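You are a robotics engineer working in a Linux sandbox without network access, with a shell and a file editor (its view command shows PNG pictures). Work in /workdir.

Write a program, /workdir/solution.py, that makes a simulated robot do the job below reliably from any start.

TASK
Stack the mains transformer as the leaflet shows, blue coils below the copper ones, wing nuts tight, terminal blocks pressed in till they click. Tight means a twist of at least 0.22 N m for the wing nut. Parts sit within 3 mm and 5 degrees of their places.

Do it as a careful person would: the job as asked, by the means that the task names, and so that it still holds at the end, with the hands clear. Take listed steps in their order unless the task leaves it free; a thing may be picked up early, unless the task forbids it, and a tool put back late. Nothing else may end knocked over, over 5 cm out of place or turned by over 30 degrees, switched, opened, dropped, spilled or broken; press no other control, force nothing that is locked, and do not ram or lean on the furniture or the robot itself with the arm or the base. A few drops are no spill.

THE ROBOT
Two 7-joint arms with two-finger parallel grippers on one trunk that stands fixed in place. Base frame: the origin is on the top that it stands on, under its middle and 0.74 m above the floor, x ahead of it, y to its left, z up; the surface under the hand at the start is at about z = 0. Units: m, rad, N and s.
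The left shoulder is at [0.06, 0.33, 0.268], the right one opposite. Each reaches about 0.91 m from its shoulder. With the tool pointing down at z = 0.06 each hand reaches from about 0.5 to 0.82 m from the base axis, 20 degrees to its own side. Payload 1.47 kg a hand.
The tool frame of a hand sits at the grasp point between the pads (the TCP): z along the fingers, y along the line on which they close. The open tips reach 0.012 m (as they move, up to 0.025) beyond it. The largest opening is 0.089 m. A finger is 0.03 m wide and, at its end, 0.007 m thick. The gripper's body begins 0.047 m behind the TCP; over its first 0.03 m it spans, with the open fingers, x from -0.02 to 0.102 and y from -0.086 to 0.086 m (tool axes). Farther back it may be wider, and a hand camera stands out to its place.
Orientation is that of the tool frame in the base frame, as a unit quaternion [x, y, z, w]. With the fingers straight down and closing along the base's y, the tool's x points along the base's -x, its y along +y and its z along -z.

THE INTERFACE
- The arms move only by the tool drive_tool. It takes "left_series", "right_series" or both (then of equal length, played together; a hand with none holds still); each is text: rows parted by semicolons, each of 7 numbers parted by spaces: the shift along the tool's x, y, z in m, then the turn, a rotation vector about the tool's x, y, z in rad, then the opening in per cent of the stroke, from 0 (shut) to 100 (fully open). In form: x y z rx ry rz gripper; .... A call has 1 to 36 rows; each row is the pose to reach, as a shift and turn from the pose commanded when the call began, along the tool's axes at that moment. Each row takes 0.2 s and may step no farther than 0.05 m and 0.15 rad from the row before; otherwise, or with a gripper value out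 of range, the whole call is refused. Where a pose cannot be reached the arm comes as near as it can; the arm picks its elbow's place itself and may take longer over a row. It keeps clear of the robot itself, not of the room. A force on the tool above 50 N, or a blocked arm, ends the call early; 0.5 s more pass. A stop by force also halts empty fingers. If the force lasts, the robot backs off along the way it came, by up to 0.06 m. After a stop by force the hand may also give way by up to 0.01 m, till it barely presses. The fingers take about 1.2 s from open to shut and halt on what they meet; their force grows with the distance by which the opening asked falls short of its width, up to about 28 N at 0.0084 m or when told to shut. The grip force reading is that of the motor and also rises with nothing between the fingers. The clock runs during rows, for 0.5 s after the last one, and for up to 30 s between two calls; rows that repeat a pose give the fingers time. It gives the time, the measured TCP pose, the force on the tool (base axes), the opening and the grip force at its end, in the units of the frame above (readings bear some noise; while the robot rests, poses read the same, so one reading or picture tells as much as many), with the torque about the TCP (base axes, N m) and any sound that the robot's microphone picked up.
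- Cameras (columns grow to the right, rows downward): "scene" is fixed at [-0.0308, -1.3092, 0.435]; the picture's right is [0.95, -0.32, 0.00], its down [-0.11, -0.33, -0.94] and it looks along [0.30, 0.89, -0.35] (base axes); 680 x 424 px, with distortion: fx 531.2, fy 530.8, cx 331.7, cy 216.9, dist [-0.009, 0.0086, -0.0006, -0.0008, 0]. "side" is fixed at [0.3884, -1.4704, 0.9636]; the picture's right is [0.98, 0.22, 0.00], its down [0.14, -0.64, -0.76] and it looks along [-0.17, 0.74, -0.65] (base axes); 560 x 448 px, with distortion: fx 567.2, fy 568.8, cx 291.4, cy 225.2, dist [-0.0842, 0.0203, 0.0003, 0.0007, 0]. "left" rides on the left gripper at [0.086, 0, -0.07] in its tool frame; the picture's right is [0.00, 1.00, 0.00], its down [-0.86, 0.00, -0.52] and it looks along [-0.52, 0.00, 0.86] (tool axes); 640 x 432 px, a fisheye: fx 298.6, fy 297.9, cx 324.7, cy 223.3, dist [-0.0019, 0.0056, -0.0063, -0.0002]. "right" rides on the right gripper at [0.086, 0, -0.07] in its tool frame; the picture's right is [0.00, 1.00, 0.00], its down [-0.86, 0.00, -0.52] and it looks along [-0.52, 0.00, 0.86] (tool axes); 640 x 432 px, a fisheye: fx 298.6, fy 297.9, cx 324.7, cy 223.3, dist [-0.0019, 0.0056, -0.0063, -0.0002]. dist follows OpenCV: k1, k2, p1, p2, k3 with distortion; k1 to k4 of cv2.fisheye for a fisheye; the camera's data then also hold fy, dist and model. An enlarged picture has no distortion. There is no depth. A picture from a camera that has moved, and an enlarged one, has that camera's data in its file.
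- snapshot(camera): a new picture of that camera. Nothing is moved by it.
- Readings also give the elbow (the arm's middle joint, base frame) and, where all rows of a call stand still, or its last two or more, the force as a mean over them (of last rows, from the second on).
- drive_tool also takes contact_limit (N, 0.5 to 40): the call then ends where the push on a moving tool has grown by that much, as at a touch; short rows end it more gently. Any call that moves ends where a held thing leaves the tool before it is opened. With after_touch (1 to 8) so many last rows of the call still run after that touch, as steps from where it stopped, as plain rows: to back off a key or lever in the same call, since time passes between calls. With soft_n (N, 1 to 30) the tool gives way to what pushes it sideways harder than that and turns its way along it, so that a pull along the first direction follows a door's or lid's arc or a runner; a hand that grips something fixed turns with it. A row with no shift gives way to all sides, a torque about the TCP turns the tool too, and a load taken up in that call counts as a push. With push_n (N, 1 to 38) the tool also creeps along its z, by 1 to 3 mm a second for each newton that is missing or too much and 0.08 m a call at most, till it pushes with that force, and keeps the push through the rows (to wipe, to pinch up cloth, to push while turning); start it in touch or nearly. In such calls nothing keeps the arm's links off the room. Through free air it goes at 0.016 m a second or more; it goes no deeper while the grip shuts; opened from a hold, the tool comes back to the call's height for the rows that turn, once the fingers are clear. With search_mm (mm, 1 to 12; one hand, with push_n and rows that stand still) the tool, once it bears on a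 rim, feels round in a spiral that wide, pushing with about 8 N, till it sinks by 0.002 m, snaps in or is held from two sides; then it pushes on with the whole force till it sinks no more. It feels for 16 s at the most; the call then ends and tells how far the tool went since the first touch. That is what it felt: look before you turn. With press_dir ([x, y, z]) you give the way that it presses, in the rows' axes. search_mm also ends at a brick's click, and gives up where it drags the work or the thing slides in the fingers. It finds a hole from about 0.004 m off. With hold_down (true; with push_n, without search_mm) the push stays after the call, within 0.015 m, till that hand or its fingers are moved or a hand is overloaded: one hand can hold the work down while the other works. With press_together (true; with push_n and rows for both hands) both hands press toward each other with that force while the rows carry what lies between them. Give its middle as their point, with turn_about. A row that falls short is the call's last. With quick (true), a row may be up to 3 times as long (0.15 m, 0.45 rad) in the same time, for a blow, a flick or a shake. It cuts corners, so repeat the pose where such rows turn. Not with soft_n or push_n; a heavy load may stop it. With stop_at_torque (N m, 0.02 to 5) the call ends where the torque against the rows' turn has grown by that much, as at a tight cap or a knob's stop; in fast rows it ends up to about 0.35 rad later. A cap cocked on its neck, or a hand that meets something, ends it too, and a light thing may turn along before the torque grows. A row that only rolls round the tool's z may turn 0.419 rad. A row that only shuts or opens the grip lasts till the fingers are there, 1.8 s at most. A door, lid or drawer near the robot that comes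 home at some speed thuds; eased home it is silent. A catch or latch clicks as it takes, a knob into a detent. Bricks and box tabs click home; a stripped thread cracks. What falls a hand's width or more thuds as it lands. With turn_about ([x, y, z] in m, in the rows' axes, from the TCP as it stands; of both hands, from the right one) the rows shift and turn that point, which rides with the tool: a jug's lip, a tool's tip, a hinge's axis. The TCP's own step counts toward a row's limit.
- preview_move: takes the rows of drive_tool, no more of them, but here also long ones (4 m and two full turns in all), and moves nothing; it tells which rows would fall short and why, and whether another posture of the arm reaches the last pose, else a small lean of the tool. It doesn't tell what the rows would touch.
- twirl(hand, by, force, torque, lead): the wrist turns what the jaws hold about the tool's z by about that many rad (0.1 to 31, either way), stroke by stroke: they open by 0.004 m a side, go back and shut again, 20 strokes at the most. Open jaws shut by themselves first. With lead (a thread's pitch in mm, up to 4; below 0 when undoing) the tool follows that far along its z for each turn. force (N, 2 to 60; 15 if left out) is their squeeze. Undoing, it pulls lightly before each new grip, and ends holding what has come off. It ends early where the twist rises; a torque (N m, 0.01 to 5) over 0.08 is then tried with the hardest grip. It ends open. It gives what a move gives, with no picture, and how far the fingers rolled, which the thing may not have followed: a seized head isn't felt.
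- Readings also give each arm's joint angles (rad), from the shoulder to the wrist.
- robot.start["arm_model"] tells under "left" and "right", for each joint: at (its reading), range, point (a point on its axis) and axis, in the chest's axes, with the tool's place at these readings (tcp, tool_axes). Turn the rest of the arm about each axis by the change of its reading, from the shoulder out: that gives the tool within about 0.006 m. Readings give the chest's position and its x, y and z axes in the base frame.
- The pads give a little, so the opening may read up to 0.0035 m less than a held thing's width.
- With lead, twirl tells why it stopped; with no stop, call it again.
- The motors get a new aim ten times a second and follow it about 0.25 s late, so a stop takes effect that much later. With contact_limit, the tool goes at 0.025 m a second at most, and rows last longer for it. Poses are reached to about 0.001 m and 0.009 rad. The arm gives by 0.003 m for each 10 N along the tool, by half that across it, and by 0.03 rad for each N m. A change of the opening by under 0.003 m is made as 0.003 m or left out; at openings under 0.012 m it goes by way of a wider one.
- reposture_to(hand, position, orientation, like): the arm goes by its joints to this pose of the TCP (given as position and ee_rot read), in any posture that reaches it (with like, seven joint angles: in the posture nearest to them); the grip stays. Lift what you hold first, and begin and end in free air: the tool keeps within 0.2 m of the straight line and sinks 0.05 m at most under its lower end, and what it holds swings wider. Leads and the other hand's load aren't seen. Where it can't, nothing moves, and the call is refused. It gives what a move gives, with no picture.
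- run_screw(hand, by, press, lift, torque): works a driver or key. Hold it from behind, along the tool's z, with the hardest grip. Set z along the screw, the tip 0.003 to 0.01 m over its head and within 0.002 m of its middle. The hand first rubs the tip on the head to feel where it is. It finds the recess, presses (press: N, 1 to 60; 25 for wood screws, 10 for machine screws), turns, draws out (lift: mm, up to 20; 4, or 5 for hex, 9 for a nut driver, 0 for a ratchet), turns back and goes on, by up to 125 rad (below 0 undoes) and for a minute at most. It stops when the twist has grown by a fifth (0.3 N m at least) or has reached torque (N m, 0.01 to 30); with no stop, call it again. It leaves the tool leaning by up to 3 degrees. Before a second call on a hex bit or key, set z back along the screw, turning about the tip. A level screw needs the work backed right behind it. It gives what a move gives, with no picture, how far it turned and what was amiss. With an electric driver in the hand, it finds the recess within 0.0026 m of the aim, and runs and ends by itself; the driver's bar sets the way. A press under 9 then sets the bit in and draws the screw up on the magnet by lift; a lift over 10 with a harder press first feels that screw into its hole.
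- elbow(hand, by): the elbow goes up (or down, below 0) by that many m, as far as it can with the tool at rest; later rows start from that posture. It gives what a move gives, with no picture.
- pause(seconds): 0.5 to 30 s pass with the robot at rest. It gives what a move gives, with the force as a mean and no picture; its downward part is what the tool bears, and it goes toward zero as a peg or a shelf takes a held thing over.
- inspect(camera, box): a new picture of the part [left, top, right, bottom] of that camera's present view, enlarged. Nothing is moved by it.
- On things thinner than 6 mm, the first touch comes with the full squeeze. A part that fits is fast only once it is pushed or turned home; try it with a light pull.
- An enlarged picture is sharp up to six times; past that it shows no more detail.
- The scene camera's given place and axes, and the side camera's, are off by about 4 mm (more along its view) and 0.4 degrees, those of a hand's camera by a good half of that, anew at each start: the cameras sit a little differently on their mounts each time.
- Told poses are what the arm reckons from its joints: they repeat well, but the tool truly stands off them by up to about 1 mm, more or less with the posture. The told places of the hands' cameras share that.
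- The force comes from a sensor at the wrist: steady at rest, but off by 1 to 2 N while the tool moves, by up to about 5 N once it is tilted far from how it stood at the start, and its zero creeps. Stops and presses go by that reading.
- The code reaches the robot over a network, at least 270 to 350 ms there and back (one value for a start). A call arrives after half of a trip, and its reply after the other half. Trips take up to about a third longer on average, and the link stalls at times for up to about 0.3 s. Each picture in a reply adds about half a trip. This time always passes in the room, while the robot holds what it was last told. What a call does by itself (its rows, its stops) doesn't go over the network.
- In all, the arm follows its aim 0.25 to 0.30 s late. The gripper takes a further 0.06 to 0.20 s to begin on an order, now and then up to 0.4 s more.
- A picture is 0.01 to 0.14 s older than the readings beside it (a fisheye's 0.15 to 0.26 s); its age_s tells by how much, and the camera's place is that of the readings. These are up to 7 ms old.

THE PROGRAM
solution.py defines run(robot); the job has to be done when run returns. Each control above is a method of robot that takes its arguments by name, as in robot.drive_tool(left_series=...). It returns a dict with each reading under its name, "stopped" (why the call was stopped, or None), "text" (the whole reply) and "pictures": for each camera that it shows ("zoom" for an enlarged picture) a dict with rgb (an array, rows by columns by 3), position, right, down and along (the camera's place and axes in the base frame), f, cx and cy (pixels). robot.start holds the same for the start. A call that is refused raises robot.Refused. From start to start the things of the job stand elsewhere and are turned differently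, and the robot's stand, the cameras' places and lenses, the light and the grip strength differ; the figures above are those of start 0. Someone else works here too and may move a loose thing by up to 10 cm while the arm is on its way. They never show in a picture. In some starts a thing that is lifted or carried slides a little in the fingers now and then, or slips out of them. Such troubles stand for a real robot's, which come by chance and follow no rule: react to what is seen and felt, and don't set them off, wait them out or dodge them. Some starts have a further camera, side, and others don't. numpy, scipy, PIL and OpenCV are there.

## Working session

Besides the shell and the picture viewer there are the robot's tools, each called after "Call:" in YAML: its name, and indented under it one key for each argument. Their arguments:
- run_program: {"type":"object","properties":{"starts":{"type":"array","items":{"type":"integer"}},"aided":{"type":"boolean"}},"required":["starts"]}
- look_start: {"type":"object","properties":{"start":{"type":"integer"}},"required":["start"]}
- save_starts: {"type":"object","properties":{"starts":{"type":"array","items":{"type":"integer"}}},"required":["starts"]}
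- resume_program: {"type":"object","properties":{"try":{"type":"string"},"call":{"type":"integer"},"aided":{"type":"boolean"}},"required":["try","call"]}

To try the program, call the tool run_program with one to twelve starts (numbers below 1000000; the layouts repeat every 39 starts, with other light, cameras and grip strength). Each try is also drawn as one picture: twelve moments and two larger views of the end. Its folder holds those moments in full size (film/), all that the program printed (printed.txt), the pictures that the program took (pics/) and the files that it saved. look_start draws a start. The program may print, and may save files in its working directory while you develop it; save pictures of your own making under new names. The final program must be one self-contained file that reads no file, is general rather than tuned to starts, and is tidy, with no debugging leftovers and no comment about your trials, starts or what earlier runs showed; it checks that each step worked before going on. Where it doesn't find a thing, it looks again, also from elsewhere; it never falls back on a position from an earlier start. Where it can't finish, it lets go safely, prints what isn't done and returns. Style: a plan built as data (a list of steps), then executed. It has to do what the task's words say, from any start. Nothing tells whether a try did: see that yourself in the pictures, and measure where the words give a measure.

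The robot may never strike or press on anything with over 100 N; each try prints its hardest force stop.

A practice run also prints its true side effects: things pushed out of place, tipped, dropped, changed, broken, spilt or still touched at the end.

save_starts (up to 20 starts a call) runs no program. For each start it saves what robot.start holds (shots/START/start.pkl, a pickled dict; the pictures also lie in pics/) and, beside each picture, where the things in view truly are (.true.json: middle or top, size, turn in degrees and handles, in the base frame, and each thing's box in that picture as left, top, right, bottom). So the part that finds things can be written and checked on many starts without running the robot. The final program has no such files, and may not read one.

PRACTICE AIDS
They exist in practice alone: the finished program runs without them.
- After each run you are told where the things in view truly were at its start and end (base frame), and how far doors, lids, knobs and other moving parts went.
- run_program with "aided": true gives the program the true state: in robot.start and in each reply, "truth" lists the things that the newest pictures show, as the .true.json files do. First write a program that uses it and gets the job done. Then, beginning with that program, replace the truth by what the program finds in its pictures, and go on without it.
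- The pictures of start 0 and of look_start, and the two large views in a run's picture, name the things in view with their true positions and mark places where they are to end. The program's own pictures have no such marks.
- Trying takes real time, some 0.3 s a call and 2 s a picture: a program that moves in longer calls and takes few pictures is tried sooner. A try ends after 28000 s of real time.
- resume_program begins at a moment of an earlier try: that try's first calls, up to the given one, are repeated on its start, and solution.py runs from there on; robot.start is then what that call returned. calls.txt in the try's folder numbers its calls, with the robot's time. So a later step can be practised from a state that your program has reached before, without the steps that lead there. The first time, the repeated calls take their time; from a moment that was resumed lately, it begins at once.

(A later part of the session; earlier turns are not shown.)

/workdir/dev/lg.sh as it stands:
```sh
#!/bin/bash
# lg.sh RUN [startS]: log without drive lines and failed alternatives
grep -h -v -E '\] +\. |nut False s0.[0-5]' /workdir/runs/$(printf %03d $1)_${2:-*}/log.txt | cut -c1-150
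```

Call:
run_program:
  starts: [4,13,15,16,18,19,1,5,7,8]

```text
start 4: the program ran to its end; ended at 2976 s after 1263 calls; force stops 0; side effects: none; picture: runs/039_start4/film.png
truly, at the start (base frame, m): transformer core middle [0.328, -0.074, 0.075], turned -80.0 degrees; iron yoke middle [0.419, -0.131, 0.012], turned 85.0 degrees; clamp bar middle [0.195, -0.048, 0.016], turned -94.0 degrees; fibre spacer middle [0.332, 0.166, 0.02], turned -88.0 degrees; primary coil middle [0.117, 0.164, 0.014], turned 4.0 degrees; fibre spacer middle [0.336, 0.082, 0.02], turned -88.0 degrees; secondary coil middle [0.112, -0.415, 0.014], turned -77.0 degrees; stud sleeve middle [0.403, -0.269, 0.057], turned -91.0 degrees; steel washer middle [0.274, -0.266, 0.02], turned -91.0 degrees; fibre spacer middle [0.416, 0.17, 0.02], turned -88.0 degrees; primary coil middle [0.482, 0.296, 0.014], turned -38.0 degrees; fibre spacer middle [0.42, 0.086, 0.02], turned -88.0 degrees; secondary coil middle [0.079, -0.228, 0.014], turned -83.0 degrees; stud sleeve middle [0.401, -0.389, 0.057], turned -91.0 degrees; steel washer middle [0.271, -0.386, 0.02], turned -91.0 degrees; wing nut middle [0.142, -0.177, 0.008], turned -85.0 degrees
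truly, at the end (base frame, m): transformer core middle [0.328, -0.074, 0.075], turned -80.0 degrees; iron yoke middle [0.328, -0.073, 0.115], turned 100.0 degrees; clamp bar middle [0.327, -0.074, 0.131], turned -80.0 degrees; fibre spacer middle [0.322, -0.037, 0.071], turned 100.0 degrees; primary coil middle [0.322, -0.037, 0.054], turned -169.0 degrees; fibre spacer middle [0.321, -0.037, 0.037], turned -80.0 degrees; secondary coil middle [0.335, -0.111, 0.088], turned 10.0 degrees; stud sleeve middle [0.314, 0.005, 0.081], turned -53.0 degrees; steel washer middle [0.314, 0.006, 0.137], turned -125.0 degrees; fibre spacer middle [0.335, -0.112, 0.071], turned -80.0 degrees; primary coil middle [0.335, -0.112, 0.054], turned -170.0 degrees; fibre spacer middle [0.335, -0.112, 0.037], turned -80.0 degrees; secondary coil middle [0.321, -0.037, 0.088], turned -80.0 degrees; stud sleeve middle [0.342, -0.154, 0.081], turned -49.0 degrees; steel washer middle [0.342, -0.154, 0.137], turned -32.0 degrees; wing nut middle [0.313, 0.006, 0.149], turned 61.0 degrees
the spacer stops short of its seat; trying again
the spacer slipped from the fingers; looking for it
the nut is not seen where it was put; looking for it
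the fingers did not close on the nut; trying again
the nut lies a little differently; trying again
the nut slipped from the fingers; looking for it
the terminal lies a little differently; trying again
the terminal lies a little differently; trying again

start 13: the program ran to its end; ended at 2554 s after 1015 calls; force stops 0; side effects: none; picture: runs/039_start13/film.png
truly, at the start (base frame, m): transformer core middle [0.37, -0.083, 0.075], turned 7.0 degrees; iron yoke middle [0.451, 0.031, 0.012], turned 33.0 degrees; clamp bar middle [0.224, -0.066, 0.016], turned -94.0 degrees; fibre spacer middle [0.268, 0.207, 0.02], turned -98.0 degrees; primary coil middle [0.142, 0.203, 0.014], turned -127.0 degrees; fibre spacer middle [0.256, 0.123, 0.02], turned -98.0 degrees; secondary coil middle [0.148, -0.418, 0.014], turned 134.0 degrees; stud sleeve middle [0.442, -0.277, 0.057], turned -93.0 degrees; steel washer middle [0.312, -0.269, 0.02], turned -93.0 degrees; fibre spacer middle [0.351, 0.195, 0.02], turned -98.0 degrees; primary coil middle [0.442, 0.223, 0.014], turned 34.0 degrees; fibre spacer middle [0.339, 0.111, 0.02], turned -98.0 degrees; secondary coil middle [0.142, -0.219, 0.014], turned 146.0 degrees; stud sleeve middle [0.435, -0.396, 0.057], turned -93.0 degrees; steel washer middle [0.305, -0.389, 0.02], turned -93.0 degrees; wing nut middle [0.152, 0.014, 0.008], turned -21.0 degrees
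truly, at the end (base frame, m): transformer core middle [0.355, 0.039, 0.037], turned 7.0 degrees; iron yoke middle [0.351, 0.079, 0.033], turned 7.0 degrees; clamp bar middle [0.349, 0.095, 0.032], turned -173.0 degrees; fibre spacer middle [0.318, 0.032, 0.036], turned 5.0 degrees; primary coil middle [0.32, 0.016, 0.038], turned -175.0 degrees; fibre spacer middle [0.322, -0.001, 0.039], turned 5.0 degrees; secondary coil middle [0.316, 0.049, 0.035], turned -175.0 degrees; stud sleeve middle [0.435, 0.055, 0.036], turned 27.0 degrees; steel washer middle [0.429, 0.11, 0.03], turned 177.0 degrees; fibre spacer middle [0.394, 0.041, 0.036], turned -173.0 degrees; primary coil middle [0.395, 0.024, 0.038], turned 7.0 degrees; fibre spacer middle [0.398, 0.008, 0.039], turned -173.0 degrees; secondary coil middle [0.391, 0.058, 0.035], turned -83.0 degrees; stud sleeve middle [0.274, 0.035, 0.036], turned 10.0 degrees; steel washer middle [0.268, 0.091, 0.031], turned 10.0 degrees; wing nut middle [0.266, 0.103, 0.031], turned 8.0 degrees
the nut lies a little differently; trying again
the terminal lies a little differently; trying again
the terminal slipped from the fingers; looking for it
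the terminal is not seen where it was put; looking for it
Stopped: a terminal is nowhere to be seen. Not done: terminal, terminal.

start 15: the program ran to its end; ended at 2249 s after 786 calls; force stops 0; side effects: none; picture: runs/039_start15/film.png
truly, at the start (base frame, m): transformer core middle [0.335, -0.077, 0.075], turned 81.0 degrees; iron yoke middle [0.436, 0.222, 0.012], turned 134.0 degrees; clamp bar middle [0.196, -0.095, 0.016], turned -64.0 degrees; fibre spacer middle [0.249, 0.189, 0.02], turned -82.0 degrees; primary coil middle [0.386, 0.34, 0.014], turned -34.0 degrees; fibre spacer middle [0.26, 0.106, 0.02], turned -82.0 degrees; secondary coil middle [0.464, -0.374, 0.014], turned 158.0 degrees; stud sleeve middle [0.385, -0.24, 0.057], turned -90.0 degrees; steel washer middle [0.255, -0.24, 0.02], turned -90.0 degrees; fibre spacer middle [0.332, 0.201, 0.02], turned -82.0 degrees; primary coil middle [0.159, 0.117, 0.014], turned -171.0 degrees; fibre spacer middle [0.344, 0.117, 0.02], turned -82.0 degrees; secondary coil middle [0.476, -0.465, 0.014], turned 170.0 degrees; stud sleeve middle [0.385, -0.36, 0.057], turned -90.0 degrees; steel washer middle [0.255, -0.36, 0.02], turned -90.0 degrees; wing nut middle [0.201, -0.383, 0.008], turned 47.0 degrees
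truly, at the end (base frame, m): transformer core middle [0.335, -0.077, 0.075], turned 81.0 degrees; iron yoke middle [0.335, -0.078, 0.116], turned 81.0 degrees; clamp bar middle [0.334, -0.077, 0.132], turned -99.0 degrees; fibre spacer middle [0.328, -0.114, 0.071], turned 81.0 degrees; primary coil middle [0.328, -0.115, 0.054], turned -99.0 degrees; fibre spacer middle [0.328, -0.115, 0.037], turned -99.0 degrees; secondary coil middle [0.341, -0.039, 0.088], turned -99.0 degrees; stud sleeve middle [0.347, 0.003, 0.081], turned -59.0 degrees; steel washer middle [0.347, 0.002, 0.137], turned -121.0 degrees; fibre spacer middle [0.34, -0.04, 0.071], turned -99.0 degrees; primary coil middle [0.34, -0.04, 0.054], turned 171.0 degrees; fibre spacer middle [0.34, -0.04, 0.037], turned -99.0 degrees; secondary coil middle [0.329, -0.115, 0.088], turned -99.0 degrees; stud sleeve middle [0.321, -0.157, 0.081], turned -55.0 degrees; steel washer middle [0.322, -0.157, 0.137], turned -34.0 degrees; wing nut middle [0.201, -0.383, 0.008], turned 47.0 degrees
the fingers did not close on the blue coil; trying again
the blue coil is not where it was; looking for it
the nut lies a little differently; trying again
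the fingers did not close on the nut; trying again
the nut is not where it was; looking for it
Stopped: a nut is nowhere to be seen. Not done: nut, nut, tightening the nuts, terminal, terminal.

start 16: the program ran to its end; ended at 2176 s after 964 calls; force stops 0; side effects: none; picture: runs/039_start16/film.png
truly, at the start (base frame, m): transformer core middle [0.317, 0.047, 0.075], turned -91.0 degrees; iron yoke middle [0.439, 0.192, 0.012], turned 45.0 degrees; clamp bar middle [0.209, 0.067, 0.016], turned -97.0 degrees; fibre spacer middle [0.203, 0.324, 0.02], turned -101.0 degrees; primary coil middle [0.279, 0.422, 0.014], turned 47.0 degrees; fibre spacer middle [0.187, 0.241, 0.02], turned -101.0 degrees; secondary coil middle [0.038, -0.108, 0.014], turned 36.0 degrees; stud sleeve middle [0.394, -0.111, 0.057], turned -90.0 degrees; steel washer middle [0.264, -0.11, 0.02], turned -90.0 degrees; fibre spacer middle [0.285, 0.308, 0.02], turned -101.0 degrees; primary coil middle [0.53, 0.314, 0.014], turned -47.0 degrees; fibre spacer middle [0.269, 0.226, 0.02], turned -101.0 degrees; secondary coil middle [0.445, -0.394, 0.014], turned -26.0 degrees; stud sleeve middle [0.393, -0.231, 0.057], turned -90.0 degrees; steel washer middle [0.263, -0.23, 0.02], turned -90.0 degrees; wing nut middle [0.203, -0.321, 0.008], turned 83.0 degrees
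truly, at the end (base frame, m): transformer core middle [0.317, 0.047, 0.075], turned -91.0 degrees; iron yoke middle [0.317, 0.047, 0.115], turned 89.0 degrees; clamp bar middle [0.317, 0.047, 0.131], turned -91.0 degrees; fibre spacer middle [0.317, 0.008, 0.071], turned 179.0 degrees; primary coil middle [0.316, 0.009, 0.054], turned 179.0 degrees; fibre spacer middle [0.316, 0.008, 0.037], turned -91.0 degrees; secondary coil middle [0.318, 0.085, 0.088], turned 89.0 degrees; stud sleeve middle [0.318, 0.127, 0.081], turned -59.0 degrees; steel washer middle [0.319, 0.128, 0.137], turned -122.0 degrees; fibre spacer middle [0.318, 0.085, 0.071], turned -91.0 degrees; primary coil middle [0.318, 0.085, 0.054], turned -91.0 degrees; fibre spacer middle [0.318, 0.085, 0.037], turned -91.0 degrees; secondary coil middle [0.317, 0.009, 0.088], turned 89.0 degrees; stud sleeve middle [0.316, -0.034, 0.081], turned -90.0 degrees; steel washer middle [0.316, -0.034, 0.137], turned -151.0 degrees; wing nut middle [0.315, -0.034, 0.149], turned -131.0 degrees
the spacer slipped from the fingers; looking for it
the blue coil slipped from the fingers; looking for it
the left arm finds no way there; trying again
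the terminal lies a little differently; trying again

start 18: the program ran to its end; ended at 2216 s after 916 calls; force stops 0; side effects: none; picture: runs/039_start18/film.png
truly, at the start (base frame, m): transformer core middle [0.323, -0.128, 0.075], turned 86.0 degrees; iron yoke middle [0.351, 0.184, 0.012], turned 3.0 degrees; clamp bar middle [0.198, -0.128, 0.016], turned -74.0 degrees; fibre spacer middle [0.298, 0.113, 0.02], turned -94.0 degrees; primary coil middle [0.199, 0.185, 0.014], turned 139.0 degrees; fibre spacer middle [0.293, 0.029, 0.02], turned -94.0 degrees; secondary coil middle [0.594, -0.386, 0.014], turned -102.0 degrees; stud sleeve middle [0.4, -0.341, 0.057], turned -91.0 degrees; steel washer middle [0.27, -0.34, 0.02], turned -91.0 degrees; fibre spacer middle [0.382, 0.107, 0.02], turned -94.0 degrees; primary coil middle [0.196, 0.286, 0.014], turned 122.0 degrees; fibre spacer middle [0.376, 0.024, 0.02], turned -94.0 degrees; secondary coil middle [0.347, -0.545, 0.014], turned 17.0 degrees; stud sleeve middle [0.398, -0.461, 0.057], turned -91.0 degrees; steel washer middle [0.268, -0.46, 0.02], turned -91.0 degrees; wing nut middle [0.38, -0.399, 0.018], turned -66.0 degrees
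truly, at the end (base frame, m): transformer core middle [0.322, -0.128, 0.075], turned 86.0 degrees; iron yoke middle [0.323, -0.127, 0.116], turned -95.0 degrees; clamp bar middle [0.322, -0.128, 0.132], turned -95.0 degrees; fibre spacer middle [0.326, -0.09, 0.071], turned -94.0 degrees; primary coil middle [0.326, -0.09, 0.054], turned -94.0 degrees; fibre spacer middle [0.326, -0.09, 0.037], turned -95.0 degrees; secondary coil middle [0.326, -0.09, 0.088], turned -5.0 degrees; stud sleeve middle [0.329, -0.048, 0.081], turned -50.0 degrees; steel washer middle [0.329, -0.047, 0.137], turned -78.0 degrees; fibre spacer middle [0.32, -0.165, 0.071], turned 175.0 degrees; primary coil middle [0.32, -0.166, 0.054], turned 85.0 degrees; fibre spacer middle [0.319, -0.165, 0.037], turned 175.0 degrees; secondary coil middle [0.32, -0.166, 0.088], turned 176.0 degrees; stud sleeve middle [0.316, -0.209, 0.081], turned -45.0 degrees; steel washer middle [0.316, -0.209, 0.137], turned -65.0 degrees; wing nut middle [0.329, -0.047, 0.149], turned -44.0 degrees
the right arm finds no way there; trying again
the fingers did not close on the copper coil; trying again
the copper coil is not where it was; looking for it
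the copper coil stops short of its seat; trying again
the copper coil stops short of its seat; trying again
the nut lies a little differently; trying again
the nut is not seen where it was put; looking for it
the nut is not seen where it was put; looking for it
Stopped: the nut did not get to its place. Not done: nut, tightening the nuts, terminal, terminal.

start 19: the program ran to its end; ended at 2535 s after 972 calls; force stops 0; side effects: none; picture: runs/039_start19/film.png
truly, at the start (base frame, m): transformer core middle [0.368, -0.141, 0.075], turned -1.0 degrees; iron yoke middle [0.414, 0.148, 0.012], turned -72.0 degrees; clamp bar middle [0.222, -0.172, 0.016], turned -84.0 degrees; fibre spacer middle [0.249, 0.102, 0.02], turned -88.0 degrees; primary coil middle [0.316, 0.279, 0.014], turned -74.0 degrees; fibre spacer middle [0.252, 0.018, 0.02], turned -88.0 degrees; secondary coil middle [0.501, -0.524, 0.014], turned 29.0 degrees; stud sleeve middle [0.381, -0.346, 0.057], turned -99.0 degrees; steel washer middle [0.252, -0.325, 0.02], turned -99.0 degrees; fibre spacer middle [0.333, 0.105, 0.02], turned -88.0 degrees; primary coil middle [0.06, 0.102, 0.014], turned -158.0 degrees; fibre spacer middle [0.336, 0.021, 0.02], turned -88.0 degrees; secondary coil middle [0.29, -0.591, 0.014], turned 97.0 degrees; stud sleeve middle [0.361, -0.465, 0.057], turned -99.0 degrees; steel washer middle [0.233, -0.444, 0.02], turned -99.0 degrees; wing nut middle [0.157, -0.249, 0.008], turned 118.0 degrees
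truly, at the end (base frame, m): transformer core middle [0.368, -0.141, 0.075], turned -1.0 degrees; iron yoke middle [0.369, -0.14, 0.116], turned 179.0 degrees; clamp bar middle [0.368, -0.141, 0.132], turned -1.0 degrees; fibre spacer middle [0.331, -0.141, 0.071], turned -1.0 degrees; primary coil middle [0.331, -0.14, 0.054], turned 90.0 degrees; fibre spacer middle [0.33, -0.14, 0.037], turned 179.0 degrees; secondary coil middle [0.406, -0.142, 0.088], turned 89.0 degrees; stud sleeve middle [0.449, -0.142, 0.081], turned -70.0 degrees; steel washer middle [0.45, -0.142, 0.137], turned -73.0 degrees; fibre spacer middle [0.407, -0.141, 0.071], turned 179.0 degrees; primary coil middle [0.407, -0.142, 0.054], turned -1.0 degrees; fibre spacer middle [0.406, -0.142, 0.037], turned 179.0 degrees; secondary coil middle [0.33, -0.14, 0.088], turned 180.0 degrees; stud sleeve middle [0.287, -0.14, 0.081], turned -24.0 degrees; steel washer middle [0.288, -0.14, 0.137], turned -24.0 degrees; wing nut middle [0.449, -0.142, 0.149], turned -34.0 degrees
the blue coil slipped from the fingers; looking for it
the yoke stops short of its seat; trying again
the nut slipped from the fingers; looking for it
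the nut slipped from the fingers; looking for it
Stopped: a nut is nowhere to be seen. Not done: nut, tightening the nuts, terminal, terminal.

start 1: the program ran to its end; ended at 1882 s after 757 calls; force stops 0; side effects: none; picture: runs/039_start1/film.png
truly, at the start (base frame, m): transformer core middle [0.382, -0.173, 0.075], turned -160.0 degrees; iron yoke middle [0.438, 0.223, 0.012], turned -134.0 degrees; clamp bar middle [0.215, -0.109, 0.016], turned -106.0 degrees; fibre spacer middle [0.371, 0.069, 0.02], turned -116.0 degrees; primary coil middle [0.208, 0.094, 0.014], turned 59.0 degrees; fibre spacer middle [0.333, -0.006, 0.02], turned -116.0 degrees; secondary coil middle [0.561, -0.399, 0.014], turned 38.0 degrees; stud sleeve middle [0.375, -0.37, 0.057], turned -92.0 degrees; steel washer middle [0.245, -0.365, 0.02], turned -92.0 degrees; fibre spacer middle [0.446, 0.032, 0.02], turned -116.0 degrees; primary coil middle [0.229, 0.246, 0.014], turned -28.0 degrees; fibre spacer middle [0.409, -0.043, 0.02], turned -116.0 degrees; secondary coil middle [0.147, -0.559, 0.014], turned 138.0 degrees; stud sleeve middle [0.37, -0.49, 0.057], turned -92.0 degrees; steel washer middle [0.24, -0.485, 0.02], turned -92.0 degrees; wing nut middle [0.161, -0.481, 0.008], turned -95.0 degrees
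truly, at the end (base frame, m): transformer core middle [0.382, -0.173, 0.075], turned -160.0 degrees; iron yoke middle [0.382, -0.173, 0.116], turned -160.0 degrees; clamp bar middle [0.382, -0.174, 0.132], turned 19.0 degrees; fibre spacer middle [0.347, -0.187, 0.071], turned 110.0 degrees; primary coil middle [0.418, -0.16, 0.054], turned 20.0 degrees; fibre spacer middle [0.347, -0.187, 0.037], turned 110.0 degrees; secondary coil middle [0.418, -0.161, 0.088], turned 110.0 degrees; stud sleeve middle [0.457, -0.146, 0.081], turned -73.0 degrees; steel washer middle [0.458, -0.146, 0.137], turned -53.0 degrees; fibre spacer middle [0.417, -0.161, 0.071], turned -160.0 degrees; primary coil middle [0.347, -0.187, 0.054], turned -70.0 degrees; fibre spacer middle [0.417, -0.161, 0.037], turned -160.0 degrees; secondary coil middle [0.346, -0.186, 0.088], turned -160.0 degrees; stud sleeve middle [0.305, -0.201, 0.081], turned -46.0 degrees; steel washer middle [0.305, -0.2, 0.137], turned -48.0 degrees; wing nut middle [0.173, -0.157, 0.008], turned 54.0 degrees
the nut slipped from the fingers; looking for it
the fingers did not close on the nut; trying again
the fingers met something beside the nut; trying again
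the fingers did not close on the nut; trying again
the fingers did not close on the nut; trying again
Stopped: the nut did not get to its place. Not done: nut, tightening the nuts, terminal, terminal.

start 5: the program ran to its end; ended at 1726 s after 661 calls; force stops 0; side effects: none; picture: runs/039_start5/film.png
truly, at the start (base frame, m): transformer core middle [0.329, -0.191, 0.075], turned -91.0 degrees; iron yoke middle [0.451, -0.209, 0.012], turned -156.0 degrees; clamp bar middle [0.234, -0.149, 0.016], turned -90.0 degrees; fibre spacer middle [0.244, 0.115, 0.02], turned -108.0 degrees; primary coil middle [0.277, 0.284, 0.014], turned -114.0 degrees; fibre spacer middle [0.218, 0.035, 0.02], turned -108.0 degrees; secondary coil middle [0.348, -0.555, 0.014], turned 16.0 degrees; stud sleeve middle [0.364, -0.345, 0.057], turned -86.0 degrees; steel washer middle [0.234, -0.353, 0.02], turned -86.0 degrees; fibre spacer middle [0.324, 0.09, 0.02], turned -108.0 degrees; primary coil middle [0.419, 0.209, 0.014], turned -52.0 degrees; fibre spacer middle [0.298, 0.01, 0.02], turned -108.0 degrees; secondary coil middle [0.257, -0.56, 0.014], turned 65.0 degrees; stud sleeve middle [0.371, -0.465, 0.057], turned -86.0 degrees; steel washer middle [0.242, -0.473, 0.02], turned -86.0 degrees; wing nut middle [0.214, -0.271, 0.008], turned 12.0 degrees
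truly, at the end (base frame, m): transformer core middle [0.329, -0.191, 0.075], turned -91.0 degrees; iron yoke middle [0.33, -0.191, 0.116], turned -91.0 degrees; clamp bar middle [0.329, -0.191, 0.132], turned -91.0 degrees; fibre spacer middle [0.329, -0.229, 0.071], turned 89.0 degrees; primary coil middle [0.329, -0.228, 0.054], turned 89.0 degrees; fibre spacer middle [0.329, -0.229, 0.037], turned 179.0 degrees; secondary coil middle [0.329, -0.153, 0.088], turned 179.0 degrees; stud sleeve middle [0.331, -0.111, 0.081], turned -42.0 degrees; steel washer middle [0.33, -0.11, 0.137], turned -55.0 degrees; fibre spacer middle [0.33, -0.152, 0.071], turned -91.0 degrees; primary coil middle [0.33, -0.153, 0.054], turned 0.0 degrees; fibre spacer middle [0.33, -0.152, 0.037], turned -91.0 degrees; secondary coil middle [0.329, -0.229, 0.088], turned 179.0 degrees; stud sleeve middle [0.328, -0.273, 0.081], turned -44.0 degrees; steel washer middle [0.329, -0.272, 0.137], turned -54.0 degrees; wing nut middle [0.356, 0.05, 0.008], turned -157.0 degrees
the nut lies a little differently; trying again
the fingers did not close on the nut; trying again
the nut is not where it was; looking for it
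the nut slipped from the fingers; looking for it
the nut slipped from the fingers; looking for it
Stopped: the nut did not get to its place. Not done: nut, nut, tightening the nuts, terminal, terminal.

start 7: the program ran to its end; ended at 1964 s after 891 calls; force stops 0; side effects: none; picture: runs/039_start7/film.png
truly, at the start (base frame, m): transformer core middle [0.388, -0.074, 0.075], turned -169.0 degrees; iron yoke middle [0.437, 0.377, 0.012], turned -14.0 degrees; clamp bar middle [0.212, 0.041, 0.016], turned -103.0 degrees; fibre spacer middle [0.329, 0.146, 0.02], turned -91.0 degrees; primary coil middle [0.382, 0.283, 0.014], turned 37.0 degrees; fibre spacer middle [0.327, 0.062, 0.02], turned -91.0 degrees; secondary coil middle [0.187, -0.444, 0.014], turned 143.0 degrees; stud sleeve middle [0.448, -0.271, 0.057], turned -107.0 degrees; steel washer middle [0.324, -0.233, 0.02], turned -107.0 degrees; fibre spacer middle [0.413, 0.144, 0.02], turned -91.0 degrees; primary coil middle [0.195, 0.288, 0.014], turned 30.0 degrees; fibre spacer middle [0.411, 0.06, 0.02], turned -91.0 degrees; secondary coil middle [0.164, -0.168, 0.014], turned -177.0 degrees; stud sleeve middle [0.414, -0.386, 0.057], turned -107.0 degrees; steel washer middle [0.289, -0.348, 0.02], turned -107.0 degrees; wing nut middle [0.295, -0.462, 0.008], turned 164.0 degrees
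truly, at the end (base frame, m): transformer core middle [0.388, -0.074, 0.075], turned -169.0 degrees; iron yoke middle [0.389, -0.075, 0.115], turned 11.0 degrees; clamp bar middle [0.388, -0.074, 0.131], turned -169.0 degrees; fibre spacer middle [0.35, -0.081, 0.071], turned 101.0 degrees; primary coil middle [0.425, -0.066, 0.054], turned 101.0 degrees; fibre spacer middle [0.352, -0.082, 0.037], turned 101.0 degrees; secondary coil middle [0.351, -0.082, 0.088], turned -169.0 degrees; stud sleeve middle [0.467, -0.058, 0.081], turned -94.0 degrees; steel washer middle [0.468, -0.058, 0.137], turned -122.0 degrees; fibre spacer middle [0.426, -0.066, 0.071], turned -169.0 degrees; primary coil middle [0.351, -0.081, 0.054], turned -169.0 degrees; fibre spacer middle [0.426, -0.066, 0.037], turned -169.0 degrees; secondary coil middle [0.426, -0.067, 0.088], turned 11.0 degrees; stud sleeve middle [0.308, -0.09, 0.081], turned -50.0 degrees; steel washer middle [0.309, -0.089, 0.137], turned -71.0 degrees; wing nut middle [0.468, -0.058, 0.149], turned -25.0 degrees
the left arm finds no way there; trying again
the terminal lies a little differently; trying again
the terminal lies a little differently; trying again
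the terminal lies a little differently; trying again

start 8: the program ran to its end; ended at 2731 s after 986 calls; force stops 0; side effects: none; picture: runs/039_start8/film.png
truly, at the start (base frame, m): transformer core middle [0.405, 0.098, 0.075], turned 66.0 degrees; iron yoke middle [0.095, 0.174, 0.012], turned -112.0 degrees; clamp bar middle [0.24, 0.113, 0.016], turned -126.0 degrees; fibre spacer middle [0.196, 0.367, 0.02], turned -97.0 degrees; primary coil middle [0.26, 0.451, 0.014], turned 86.0 degrees; fibre spacer middle [0.186, 0.284, 0.02], turned -97.0 degrees; secondary coil middle [0.461, -0.13, 0.014], turned 97.0 degrees; stud sleeve middle [0.378, -0.068, 0.057], turned -94.0 degrees; steel washer middle [0.248, -0.06, 0.02], turned -94.0 degrees; fibre spacer middle [0.28, 0.357, 0.02], turned -97.0 degrees; primary coil middle [0.39, 0.347, 0.014], turned -131.0 degrees; fibre spacer middle [0.269, 0.273, 0.02], turned -97.0 degrees; secondary coil middle [0.259, -0.294, 0.014], turned -64.0 degrees; stud sleeve middle [0.37, -0.188, 0.057], turned -94.0 degrees; steel washer middle [0.241, -0.179, 0.02], turned -94.0 degrees; wing nut middle [0.243, -0.365, 0.008], turned 105.0 degrees
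truly, at the end (base frame, m): transformer core middle [0.405, 0.098, 0.075], turned 66.0 degrees; iron yoke middle [0.405, 0.099, 0.116], turned 66.0 degrees; clamp bar middle [0.405, 0.098, 0.132], turned -114.0 degrees; fibre spacer middle [0.389, 0.064, 0.071], turned -114.0 degrees; primary coil middle [0.39, 0.064, 0.054], turned 67.0 degrees; fibre spacer middle [0.389, 0.063, 0.037], turned 66.0 degrees; secondary coil middle [0.421, 0.133, 0.088], turned 66.0 degrees; stud sleeve middle [0.439, 0.173, 0.081], turned -73.0 degrees; steel washer middle [0.438, 0.173, 0.137], turned -100.0 degrees; fibre spacer middle [0.421, 0.133, 0.071], turned -114.0 degrees; primary coil middle [0.421, 0.133, 0.054], turned -24.0 degrees; fibre spacer middle [0.421, 0.133, 0.037], turned -114.0 degrees; secondary coil middle [0.391, 0.064, 0.088], turned -114.0 degrees; stud sleeve middle [0.372, 0.024, 0.081], turned -72.0 degrees; steel washer middle [0.373, 0.025, 0.137], turned -105.0 degrees; wing nut middle [0.372, 0.024, 0.156], turned 124.0 degrees
the bar slipped from the fingers; looking for it
the nut slipped from the fingers; looking for it
the fingers did not close on the nut; trying again
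the nut is not where it was; looking for it
the nut slipped from the fingers; looking for it
the nut slipped from the fingers; looking for it
Stopped: a nut is nowhere to be seen. Not done: nut, tightening the nuts, terminal, terminal.
```

```bash
cd /workdir && nl(){ bash dev/lg.sh 39 start$1 | awk '/LEG nut/{f=1} f' | grep -E "LEG|TROUBLE|LOCATE|SEARCH|GUESS|LOAD|measure#[0-9]+ nut" | sed -E 's/^\[([0-9]+) [0-9]+ [0-9]+s\]/\1/' ; }; for s in 15 5; do echo "== $s"; nl $s | head -42 | cut -c1-135; done
```

```text
== 15
532 LEG nut (231.5 -287.7 18.0 y-75.8 t0.0) left w39 (228.9 -288.4 38.4 h14 l-15) -> (262.3 26.4 28.4 h-150 l-15) stop 37.1s
538   measure#89 nut True s1.00 (230.3 -293.4 18.0 y-75.3 t18.3) moved [-1.2  -5.62  0.  ] 0.4deg
538 TROUBLE in take : the nut lies a little differently
538 LEG nut (230.3 -293.4 18.0 y-75.3 t18.3) left w38 (219.7 -296.1 38.4 h15 l-15) -> (440.0 56.0 28.4 h-90 l-15) stop 60.3s
540   measure#90 nut True s1.00 (230.0 -293.6 18.0 y-75.4 t18.3) moved [-0.24 -0.26  0.  ] 0.0deg
546 TROUBLE in take : the fingers did not close on the nut
546 LEG nut (230.0 -293.6 18.0 y-75.4 t18.3) left w38 (219.5 -296.4 38.4 h15 l-15) -> (440.0 56.0 28.4 h-90 l-15) stop 82.3s
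548 TROUBLE in take : the nut is not where it was
557 SEARCH#96 nut [ 230.04 -293.63   18.  ] 3 views
557   GUESSES ['250 -285 24 s0.56', '362 -386 28 s0.32', '230 -150 14 s0.30', '346 -151 150 s0.28']
566 TROUBLE in swing : the left arm finds no way there
584 LOCATE#97 nut guess (249.6 -285.2 23.9 y-103.6 t14.7) -> (250.3 -285.5 20.5 y73.0 t0.0) slant 0 s0.53 6 views 110s None
596 LOCATE#98 nut guess (362.0 -386.0 28.1 y40.5 t25.0) -> (353.1 -393.8 19.1 y11.7 t41.3) slant 41 s0.23 4 views 76s None
615 LOCATE#99 nut guess (230.3 -150.3 13.7 y24.9 t41.8) -> (230.7 -148.1 17.4 y3.7 t27.8) slant 64 s0.15 4 views 75s None
636 SEARCH#100 nut [ 150.   -204.91    0.  ] 5 views
636   GUESSES ['175 -36 23 s0.27', '225 -124 12 s0.24', '306 -149 12 s0.14', '180 -387 3 s0.09']
648 SEARCH#101 nut [ 150.   -464.91    0.  ] 4 views
648   GUESSES ['191 -639 13 s0.44', '-17 -325 6 s0.28', '308 -614 14 s0.25', '250 -624 8 s0.25']
662 SEARCH#102 nut [ 430.   -204.91    0.  ] 4 views
662   GUESSES ['244 -288 20 s0.53', '361 -23 104 s0.47', '236 -119 23 s0.41', '347 -131 117 s0.36']
685 LOCATE#103 nut guess (244.1 -288.2 20.4 y-73.6 t39.2) -> (225.3 -297.1 14.0 y-75.0 t44.3) slant 44 s0.16 5 views 56s None
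698 LOCATE#104 nut guess (361.1 -23.4 103.9 y100.5 t40.0) -> (369.2 -39.7 113.3 y-85.6 t46.4) slant 46 s0.24 4 views 59s None
710 SEARCH#105 nut [ 430.   -464.91    0.  ] 4 views
710   GUESSES ['250 -617 14 s0.39', '337 -611 9 s0.28', '255 -283 19 s0.28', '404 -623 4 s0.23']
724 SEARCH#106 nut [150.    55.09   0.  ] 4 views
724   GUESSES ['189 -54 13 s0.40', '168 -64 11 s0.39', '196 -136 9 s0.37', '321 -18 123 s0.25']
737 SEARCH#107 nut [430.    55.09   0.  ] 4 views
737   GUESSES ['301 -100 138 s0.44', '359 25 53 s0.34', '384 110 20 s0.33', '233 94 18 s0.23']
755 SEARCH#108 nut [150.   315.09   0.  ] 5 views
755   GUESSES ['209 199 12 s0.29', '226 488 15 s0.27', '-4 109 3 s0.19', '227 464 13 s0.18']
767 SEARCH#109 nut [430.   315.09   0.  ] 4 views
767   GUESSES ['484 121 13 s0.58', '357 490 12 s0.41', '369 219 18 s0.24', '253 444 20 s0.16']
783 LOCATE#110 nut guess (484.4 121.1 13.2 y-87.1 t16.3) -> (489.4 98.6 11.3 y79.5 t45.5) slant 47 s0.21 4 views 17s None
783 TROUBLE in seek : a nut is nowhere to be seen
== 5
430 LEG nut (214.0 -269.3 8.0 y11.2 t0.0) right w39 (213.7 -267.6 28.9 h-79 l45) -> (439.1 50.9 28.9 h-60 l45) stop 61.5s
433   measure#72 nut True s1.08 (214.3 -270.8 8.0 y11.5 t0.0) moved [ 0.3  -1.47  0.  ] 0.4deg
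433   measure#73 nut True s0.76 (214.2 -270.8 8.0 y11.4 t18.3) moved [ 0.25 -1.47 -0.  ] 0.2deg
433   measure#74 nut True s0.79 (214.2 -270.5 8.0 y12.3 t18.3) moved [ 0.21 -1.16  0.  ] 1.1deg
442   LOAD#75 nut held s0.85 [-0.02  0.03 -0.05] [ 0.27 -0.22 -0.3 ]
449   measure#76 nut True s0.77 (436.5 48.1 8.0 y31.9 t0.0) moved [-3.49 -1.32 -0.  ] 1.9deg
449   measure#77 nut True s0.84 (436.8 48.4 8.0 y30.4 t18.3) moved [-3.23 -1.   -0.  ] 0.4deg
449   measure#78 nut True s0.80 (438.0 49.0 8.0 y29.9 t18.3) moved [-2.03 -0.4  -0.  ] 0.1deg
449 LEG nut (436.5 48.1 8.0 y31.9 t0.0) left w39 (437.6 46.3 28.2 h-58 l-15) -> (321.0 -92.3 157.4 h-61 l75) last 10.0s
462   measure#81 nut True s0.80 (437.1 48.6 8.0 y30.6 t18.3) moved [0.55 0.49 0.  ] 1.3deg
462 TROUBLE in take : the nut lies a little differently
462 LEG nut (437.1 48.6 8.0 y30.6 t18.3) right w38 (439.6 44.3 25.1 h-59 l0) -> (326.4 -93.3 161.8 h-79 l90) last 27.2s
475   measure#84 nut True s0.90 (437.4 48.4 8.0 y30.5 t18.3) moved [ 0.32 -0.16 -0.  ] 0.1deg
481 TROUBLE in take : the fingers did not close on the nut
481 LEG nut (437.4 48.4 8.0 y30.5 t18.3) left w38 (436.9 49.2 28.4 h-59 l-15) -> (344.9 -97.1 155.1 h-139 l75) last 22.6s
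501 TROUBLE in take : the nut is not where it was
513 SEARCH#91 nut [437.37  48.44   8.  ] 4 views
513   GUESSES ['255 -111 17 s0.49', '437 66 12 s0.48', '367 -103 9 s0.27', '366 93 14 s0.24']
525 LOCATE#92 nut guess (254.6 -110.6 17.2 y-162.7 t15.0) -> (243.5 -111.7 19.9 y161.5 t10.8) slant 61 s0.31 4 views 59s None
538 LOCATE#93 nut guess (436.7 66.0 11.7 y-97.0 t31.9) -> (435.7 66.3 10.5 y-108.8 t0.0) slant 0 s0.69 4 views 40s None
550 LOCATE#94 nut guess (366.9 -102.9 9.0 y-65.5 t24.7) -> (374.7 -116.2 24.3 y-43.7 t9.6) slant 65 s0.16 4 views 53s None
550 LEG nut (435.7 66.3 10.5 y-108.8 t0.0) left w38 (435.7 66.3 34.9 h-37 l-0) -> (330.5 -110.0 181.1 h-49 l0) last 4.1s
559   measure#96 nut True s0.71 (435.4 66.3 10.5 y-109.1 t0.0) moved [-0.28  0.07  0.  ] 0.2deg
564 TROUBLE in deliver : the nut slipped from the fingers
578 SEARCH#101 nut [435.85  66.14  50.7 ] 4 views
578   GUESSES ['453 39 9 s0.86', '366 92 16 s0.29', '437 63 13 s0.20', '251 -94 6 s0.19']
590 LOCATE#102 nut guess (452.6 39.3 8.9 y50.1 t15.7) -> (452.6 39.2 8.0 y50.6 t18.3) slant 0 s0.75 4 views 67s None
602 LOCATE#103 nut guess (366.0 92.2 16.0 y49.3 t38.1) -> (351.6 87.9 18.5 y-119.9 t0.0) slant 0 s0.11 4 views 72s None
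602 LEG nut (452.6 39.2 8.0 y50.6 t18.3) right w38 (456.4 36.0 25.1 h-39 l0) -> (326.8 -93.3 160.1 h-79 l90) last 59.1s
615   measure#105 nut True s0.93 (452.8 39.7 8.0 y50.8 t18.3) moved [0.27 0.48 0.  ] 0.2deg
622 TROUBLE in swing : the nut slipped from the fingers
644 SEARCH#109 nut [ 333.51 -111.14  187.07] 4 views
644   GUESSES ['350 55 15 s0.42', '250 -180 3 s0.24', '333 -111 179 s0.23', '252 -95 11 s0.18']
658 LOCATE#110 nut guess (350.4 55.0 15.0 y82.5 t21.2) -> (356.0 49.7 8.8 y22.8 t18.8) slant 1 s0.84 4 views 64s None
658 TROUBLE in fit : the nut did not get to its place
```

```bash
cd /workdir && nl(){ bash dev/lg.sh 39 start$1 | awk '/LEG nut/{f=1} f' | grep -E "LEG|TROUBLE|LOCATE.* s(0.[6-9]|1.)|LOAD|measure#[0-9]+ nut True s(0.[89]|1)" | grep -v -E "measure.*nut True.* 1[45][0-9]\.[0-9] y" | sed -E 's/^\[([0-9]+) [0-9]+ [0-9]+s\]/\1/; s/guess \([^)]*\) //; s/ moved.*//' ; }; for s in 1 8 18 19 4; do echo "== $s"; nl $s | grep -v -E "terminal|core" | cut -c1-135; done
```

```text
== 1
478 LEG nut (371.2 -555.1 8.0 y35.9 t0.0) right w39 (374.2 -559.1 27.3 h-54 l-0) -> (451.5 -128.7 161.0 h-71 l90) last 9.8s
489   measure#79 nut True s0.86 (370.1 -555.6 8.0 y36.4 t0.0)
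497   LOAD#82 nut held s0.98 [ 0.04  0.18 -0.01] [-0.1  -0.09  0.13]
587 LEG nut (162.9 -480.4 8.0 y-95.1 t0.0) right w39 (158.8 -480.0 29.5 h175 l30) -> (135.9 -92.9 29.5 h180 l30) stop 61.4s
593   measure#92 nut True s1.04 (162.0 -481.6 8.0 y-95.3 t0.0)
603   LOAD#95 nut held s0.78 [0.09 0.16 0.03] [ 0.18  0.11 -0.28]
609   measure#97 nut True s0.82 (139.2 -90.4 8.0 y-89.4 t18.3)
609 LEG nut (139.2 -90.4 8.0 y-89.4 t18.3) left w38 (140.1 -90.3 28.4 h-179 l-15) -> (294.8 -184.6 155.5 h-58 l75) last 53.4s
622   measure#100 nut True s0.91 (139.4 -91.4 8.0 y-89.5 t18.3)
629 TROUBLE in swing : the nut slipped from the fingers
652 LOCATE#104 nut -> (182.9 -143.6 8.0 y-131.1 t18.3) slant 0 s0.63 3 views 53s None
683 LEG nut (182.9 -143.6 8.0 y-131.1 t18.3) left w38 (179.2 -140.3 25.1 h139 l-0) -> (312.3 -187.0 162.0 h-112 l90) last 90.6s
696   measure#109 nut True s0.95 (182.8 -143.3 8.0 y-131.8 t18.3)
702 TROUBLE in take : the fingers did not close on the nut
702 LEG nut (182.8 -143.3 8.0 y-131.8 t18.3) right w38 (183.5 -144.0 28.4 h138 l-15) -> (317.8 -219.0 154.6 h128 l75) last 104.9s
715   measure#113 nut True s0.99 (179.6 -146.8 8.0 y-129.8 t18.3)
719 TROUBLE in take : the fingers met something beside the nut
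719 LEG nut (179.6 -146.8 8.0 y-129.8 t18.3) left w38 (175.8 -143.6 25.2 h140 l0) -> (312.3 -185.3 161.1 h-112 l90) last 94.5s
739   measure#118 nut True s0.98 (180.0 -148.0 8.0 y-129.8 t18.3)
745 TROUBLE in take : the fingers did not close on the nut
745 LEG nut (180.0 -148.0 8.0 y-129.8 t18.3) left w38 (176.2 -144.8 25.2 h-40 l-0) -> (240.0 72.1 25.1 h-90 l-0) stop 75.6s
748   measure#121 nut True s0.94 (176.4 -153.0 8.0 y-128.9 t18.3)
754 TROUBLE in take : the fingers did not close on the nut
754 TROUBLE in fit : the nut did not get to its place
== 8
500 LEG nut (181.1 -205.1 8.0 y79.8 t0.0) left w39 (183.2 -205.5 28.2 h-10 l-15) -> (440.8 152.0 157.8 h96 l75) last 15.1s
509   measure#78 nut True s0.87 (179.1 -207.9 8.0 y78.8 t0.0)
519   LOAD#81 nut held s0.99 [0.18 0.13 0.08] [-0.11 -0.27  0.06]
605 LEG nut (244.7 -363.5 8.0 y105.1 t0.0) right w39 (254.9 -360.7 29.7 h15 l-30) -> (385.0 7.3 167.1 h126 l60) last 37.5s
617   measure#92 nut True s0.94 (243.8 -365.0 8.0 y104.4 t0.0)
624 TROUBLE in swing : the nut slipped from the fingers
650 LOCATE#96 nut -> (253.2 -378.4 8.0 y17.0 t18.3) slant 0 s0.83 4 views 58s None
650 LEG nut (253.2 -378.4 8.0 y17.0 t18.3) right w18 (267.9 -375.0 30.4 h-0 l-30) -> (294.7 -296.6 30.5 h-0 l-30) stop 241.7s
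653   measure#97 nut True s0.98 (253.4 -378.6 8.0 y16.4 t18.3)
661   LOAD#100 nut SLID s0.54 [-2.61  0.23  4.76] [-0.23  5.59  0.25]
668   measure#101 nut True s1.07 (282.6 -303.4 8.0 y32.2 t18.3)
668 LEG nut (282.6 -303.4 8.0 y32.2 t18.3) left w38 (285.2 -307.6 25.2 h-58 l-0) -> (369.1 8.1 161.8 h78 l90) last 48.8s
680   measure#105 nut True s0.84 (282.0 -304.6 8.0 y31.5 t18.3)
686 TROUBLE in take : the fingers did not close on the nut
686 LEG nut (282.0 -304.6 8.0 y31.5 t18.3) right w38 (281.5 -303.8 28.4 h-59 l-15) -> (359.2 9.6 154.8 h48 l75) last 82.5s
699 TROUBLE in take : the nut is not where it was
730 LOCATE#113 nut -> (270.5 -293.8 10.5 y-17.5 t0.0) slant 0 s0.80 4 views 48s None
730 LEG nut (270.5 -293.8 10.5 y-17.5 t0.0) left w38 (270.5 -293.8 34.9 h-89 l-0) -> (372.7 25.7 180.7 h-36 l-0) last 3.7s
740   measure#115 nut True s0.86 (270.5 -294.1 10.5 y-17.4 t0.0)
745 TROUBLE in deliver : the nut slipped from the fingers
771 LOCATE#121 nut -> (270.6 -291.3 10.5 y-132.9 t0.0) slant 0 s0.89 4 views 45s None
771 LEG nut (270.6 -291.3 10.5 y-132.9 t0.0) left w38 (270.6 -291.3 34.9 h-25 l-0) -> (372.9 23.7 180.7 h-36 l0) last 2.5s
781   measure#123 nut True s0.81 (270.5 -291.7 10.5 y-132.8 t0.0)
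789   LOAD#128 nut held s0.92 [ 0.14 -0.22  0.05] [-0.36 -0.    0.37]
791 TROUBLE in put : the nut slipped from the fingers
984 TROUBLE in seek : a nut is nowhere to be seen
== 18
579 LEG nut (379.6 -400.1 18.0 y-66.0 t0.0) right w39 (375.0 -402.1 37.3 h-156 l-0) -> (329.3 -27.7 160.3 h-94 l90) last 22.9s
588   measure#94 nut True s1.04 (381.8 -401.8 18.0 y-65.3 t18.3)
588 TROUBLE in take : the nut lies a little differently
588 LEG nut (381.8 -401.8 18.0 y-65.3 t18.3) right w38 (377.3 -403.9 35.1 h-155 l-0) -> (324.5 -29.4 160.8 h-76 l90) last 29.0s
597   measure#96 nut True s1.05 (381.6 -402.1 18.0 y-65.3 t18.3)
605   LOAD#99 nut held s0.96 [-0.2   0.65 -0.12] [ 0.34  0.06 -0.79]
688 LEG nut (215.8 -402.2 8.0 y-32.3 t0.0) right w30 (220.8 -404.0 35.1 h-0 l-30) -> (185.1 -269.7 35.1 h-0 l-30) stop 94.1s
701   LOAD#111 nut SLID s0.62 [-7.94  0.21 -0.95] [-0.01  0.07  0.06]
703   LOAD#112 nut held s0.63 [-0.32 -0.08 -0.28] [-0.05  0.06  0.05]
710 TROUBLE in put : the nut is not seen where it was put
754 LOCATE#117 nut -> (193.2 -274.5 8.0 y-0.9 t18.3) slant 0 s0.78 4 views 70s None
772 LEG nut (193.2 -274.5 8.0 y-0.9 t18.3) left w22 (190.0 -274.0 30.4 h0 l-30) -> (176.8 -267.5 30.4 h0 l-30) stop 53.2s
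775   measure#119 nut True s0.88 (190.2 -273.5 8.0 y-0.6 t18.3)
783   LOAD#122 nut SLID s0.29 [-7.29 -0.04  9.53] [-0.11  7.38 -0.  ]
789 TROUBLE in put : the nut is not seen where it was put
828 LOCATE#127 nut -> (182.2 -273.9 8.0 y-27.3 t18.3) slant 0 s0.80 4 views 42s None
847 LEG nut (182.2 -273.9 8.0 y-27.3 t18.3) left w16 (178.7 -268.9 30.5 h0 l-30) -> (176.5 -262.9 30.5 h0 l-30) stop 25.0s
850   measure#129 nut True s0.95 (179.5 -273.1 8.0 y-27.1 t18.3)
857   LOAD#132 nut held s1.02 [-0.08  0.22 -0.1 ] [-0.16 -0.22  0.78]
864   measure#133 nut True s0.97 (180.0 -268.2 8.0 y-27.5 t18.3)
864 LEG nut (180.0 -268.2 8.0 y-27.5 t18.3) left w16 (176.5 -263.2 30.5 h0 l-30) -> (176.5 -262.9 30.5 h0 l-30) stop 17.6s
867   measure#136 nut True s0.91 (179.7 -268.2 8.0 y-27.4 t18.3)
874   LOAD#139 nut held s1.03 [-0.24  0.14 -0.22] [-0.21 -0.16  0.77]
881   measure#140 nut True s0.94 (180.1 -268.0 8.0 y-27.9 t18.3)
881 LEG nut (180.1 -268.0 8.0 y-27.9 t18.3) left w16 (176.6 -263.0 30.5 h0 l-30) -> (176.5 -262.9 30.5 h0 l-30) stop 23.2s
884   measure#143 nut True s0.94 (180.0 -268.0 8.0 y-27.9 t18.3)
891   LOAD#146 nut held s1.02 [-0.02  0.05 -0.03] [-0.3  -0.54  0.4 ]
897   measure#147 nut True s0.97 (180.0 -267.9 8.0 y-27.4 t18.3)
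897 LEG nut (180.0 -267.9 8.0 y-27.4 t18.3) left w16 (176.5 -262.9 30.5 h0 l-30) -> (176.5 -262.9 30.5 h0 l-30) stop 31.6s
900   measure#150 nut True s0.90 (179.4 -267.9 8.0 y-27.4 t18.3)
907   LOAD#153 nut held s1.03 [0.1  0.23 0.06] [-0.26 -0.15  0.85]
913   measure#154 nut True s0.97 (180.1 -268.0 8.0 y-27.5 t18.3)
913 TROUBLE in fit : the nut did not get to its place
== 19
535 LEG nut (156.6 -250.1 8.0 y117.2 t0.0) right w39 (166.0 -245.2 29.7 h27 l-30) -> (449.0 -120.9 166.2 h-91 l60) last 25.7s
544   measure#82 nut True s0.82 (156.2 -249.7 8.0 y117.6 t0.0)
553   LOAD#85 nut held s1.02 [ 0.11 -0.02  0.04] [-0.02 -0.34 -0.05]
644 LEG nut (159.8 -459.5 8.0 y-91.9 t0.0) right w39 (155.7 -459.3 29.5 h178 l30) -> (480.0 -436.7 29.5 h90 l30) stop 101.8s
650   measure#96 nut True s1.02 (159.3 -460.4 8.0 y-94.1 t0.0)
659   LOAD#99 nut held s0.31 [-0.46  0.09 -0.56] [ 0.23 -0.05 -0.38]
665 LEG nut (477.7 -442.3 8.0 y-174.4 t18.3) right w38 (477.2 -437.4 25.1 h96 l-0) -> (281.7 -123.9 160.8 h-72 l90) last 50.8s
678   measure#104 nut True s0.84 (478.4 -442.7 8.0 y-174.3 t18.3)
683 TROUBLE in deliver : the nut slipped from the fingers
717 LOCATE#108 nut -> (479.6 -458.4 10.5 y-118.4 t0.0) slant 0 s0.79 4 views 68s None
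749 LEG nut (479.6 -458.4 10.5 y-118.4 t0.0) right w38 (479.6 -458.4 34.9 h-10 l-0) -> (286.9 -140.0 180.9 h48 l-0) last 4.2s
762   measure#112 nut True s0.80 (479.3 -458.1 10.5 y-118.4 t0.0)
771   LOAD#117 nut held s0.78 [-0.01  0.01 -0.07] [-0.12  0.    0.23]
773 TROUBLE in put : the nut slipped from the fingers
969 TROUBLE in seek : a nut is nowhere to be seen
== 4
628 LEG nut (143.0 -175.8 8.0 y-85.4 t0.0) left w39 (140.3 -176.0 28.4 h5 l-15) -> (222.3 108.2 28.4 h-150 l-15) stop 78.1s
634   measure#96 nut True s0.90 (142.9 -176.4 8.0 y-85.8 t0.0)
642   LOAD#99 nut held s0.90 [-0.47 -0.33 -0.46] [-0.22  0.01  0.05]
649 TROUBLE in put : the nut is not seen where it was put
677 LOCATE#104 nut -> (218.5 109.1 8.0 y120.3 t18.3) slant 0 s0.75 4 views 73s None
718 LEG nut (218.5 109.1 8.0 y120.3 t18.3) right w38 (217.7 108.7 28.4 h30 l-15) -> (322.8 -12.3 155.1 h119 l75) last 45.9s
740   measure#109 nut True s0.91 (218.3 108.6 8.0 y120.1 t18.3)
746 TROUBLE in take : the fingers did not close on the nut
746 LEG nut (218.3 108.6 8.0 y120.1 t18.3) left w38 (217.5 108.2 28.4 h30 l-15) -> (295.0 -2.8 155.1 h28 l75) last 57.5s
762   measure#113 nut True s0.97 (225.0 104.7 8.0 y133.1 t18.3)
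762 TROUBLE in take : the nut lies a little differently
762 LEG nut (225.0 104.7 8.0 y133.1 t18.3) left w38 (228.7 108.2 25.2 h43 l0) -> (299.4 -2.0 160.9 h28 l90) last 64.2s
773   measure#117 nut True s0.93 (225.3 104.6 8.0 y133.0 t18.3)
781   LOAD#120 nut held s0.99 [ 0.19 -0.27  0.16] [-0.    0.01 -0.02]
870 LEG nut (420.8 -484.1 8.0 y21.4 t0.0) right w39 (421.6 -486.1 28.2 h-69 l-15) -> (355.7 -169.1 158.5 h130 l75) last 15.1s
884   measure#131 nut True s0.83 (420.6 -484.7 8.0 y20.3 t0.0)
891 TROUBLE in swing : the nut slipped from the fingers
917 LOCATE#135 nut -> (495.4 -503.0 7.0 y17.7 t32.0) slant 0 s0.70 4 views 44s None
941 LEG nut (495.4 -503.0 7.0 y17.7 t32.0) right w39 (495.7 -503.9 25.5 h-72 l-2) -> (491.0 -293.1 24.2 h-0 l30) stop 45.1s
944   measure#138 nut True s0.99 (494.8 -502.7 7.0 y18.4 t32.0)
952   LOAD#139 nut held s1.02 [ 0.07 -0.12  0.02] [-0.03  0.04  0.03]
959   measure#142 nut True s0.80 (504.6 -290.0 8.0 y86.8 t18.3)
959 LEG nut (504.6 -290.0 8.0 y86.8 t18.3) right w38 (509.6 -290.3 25.1 h-3 l-0) -> (351.2 -169.2 162.1 h119 l90) last 32.9s
972   measure#144 nut True s0.91 (504.5 -290.3 8.0 y85.9 t18.3)
980   LOAD#147 nut held s1.05 [0.41 0.04 0.34] [-0.13 -0.08  0.09]
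```

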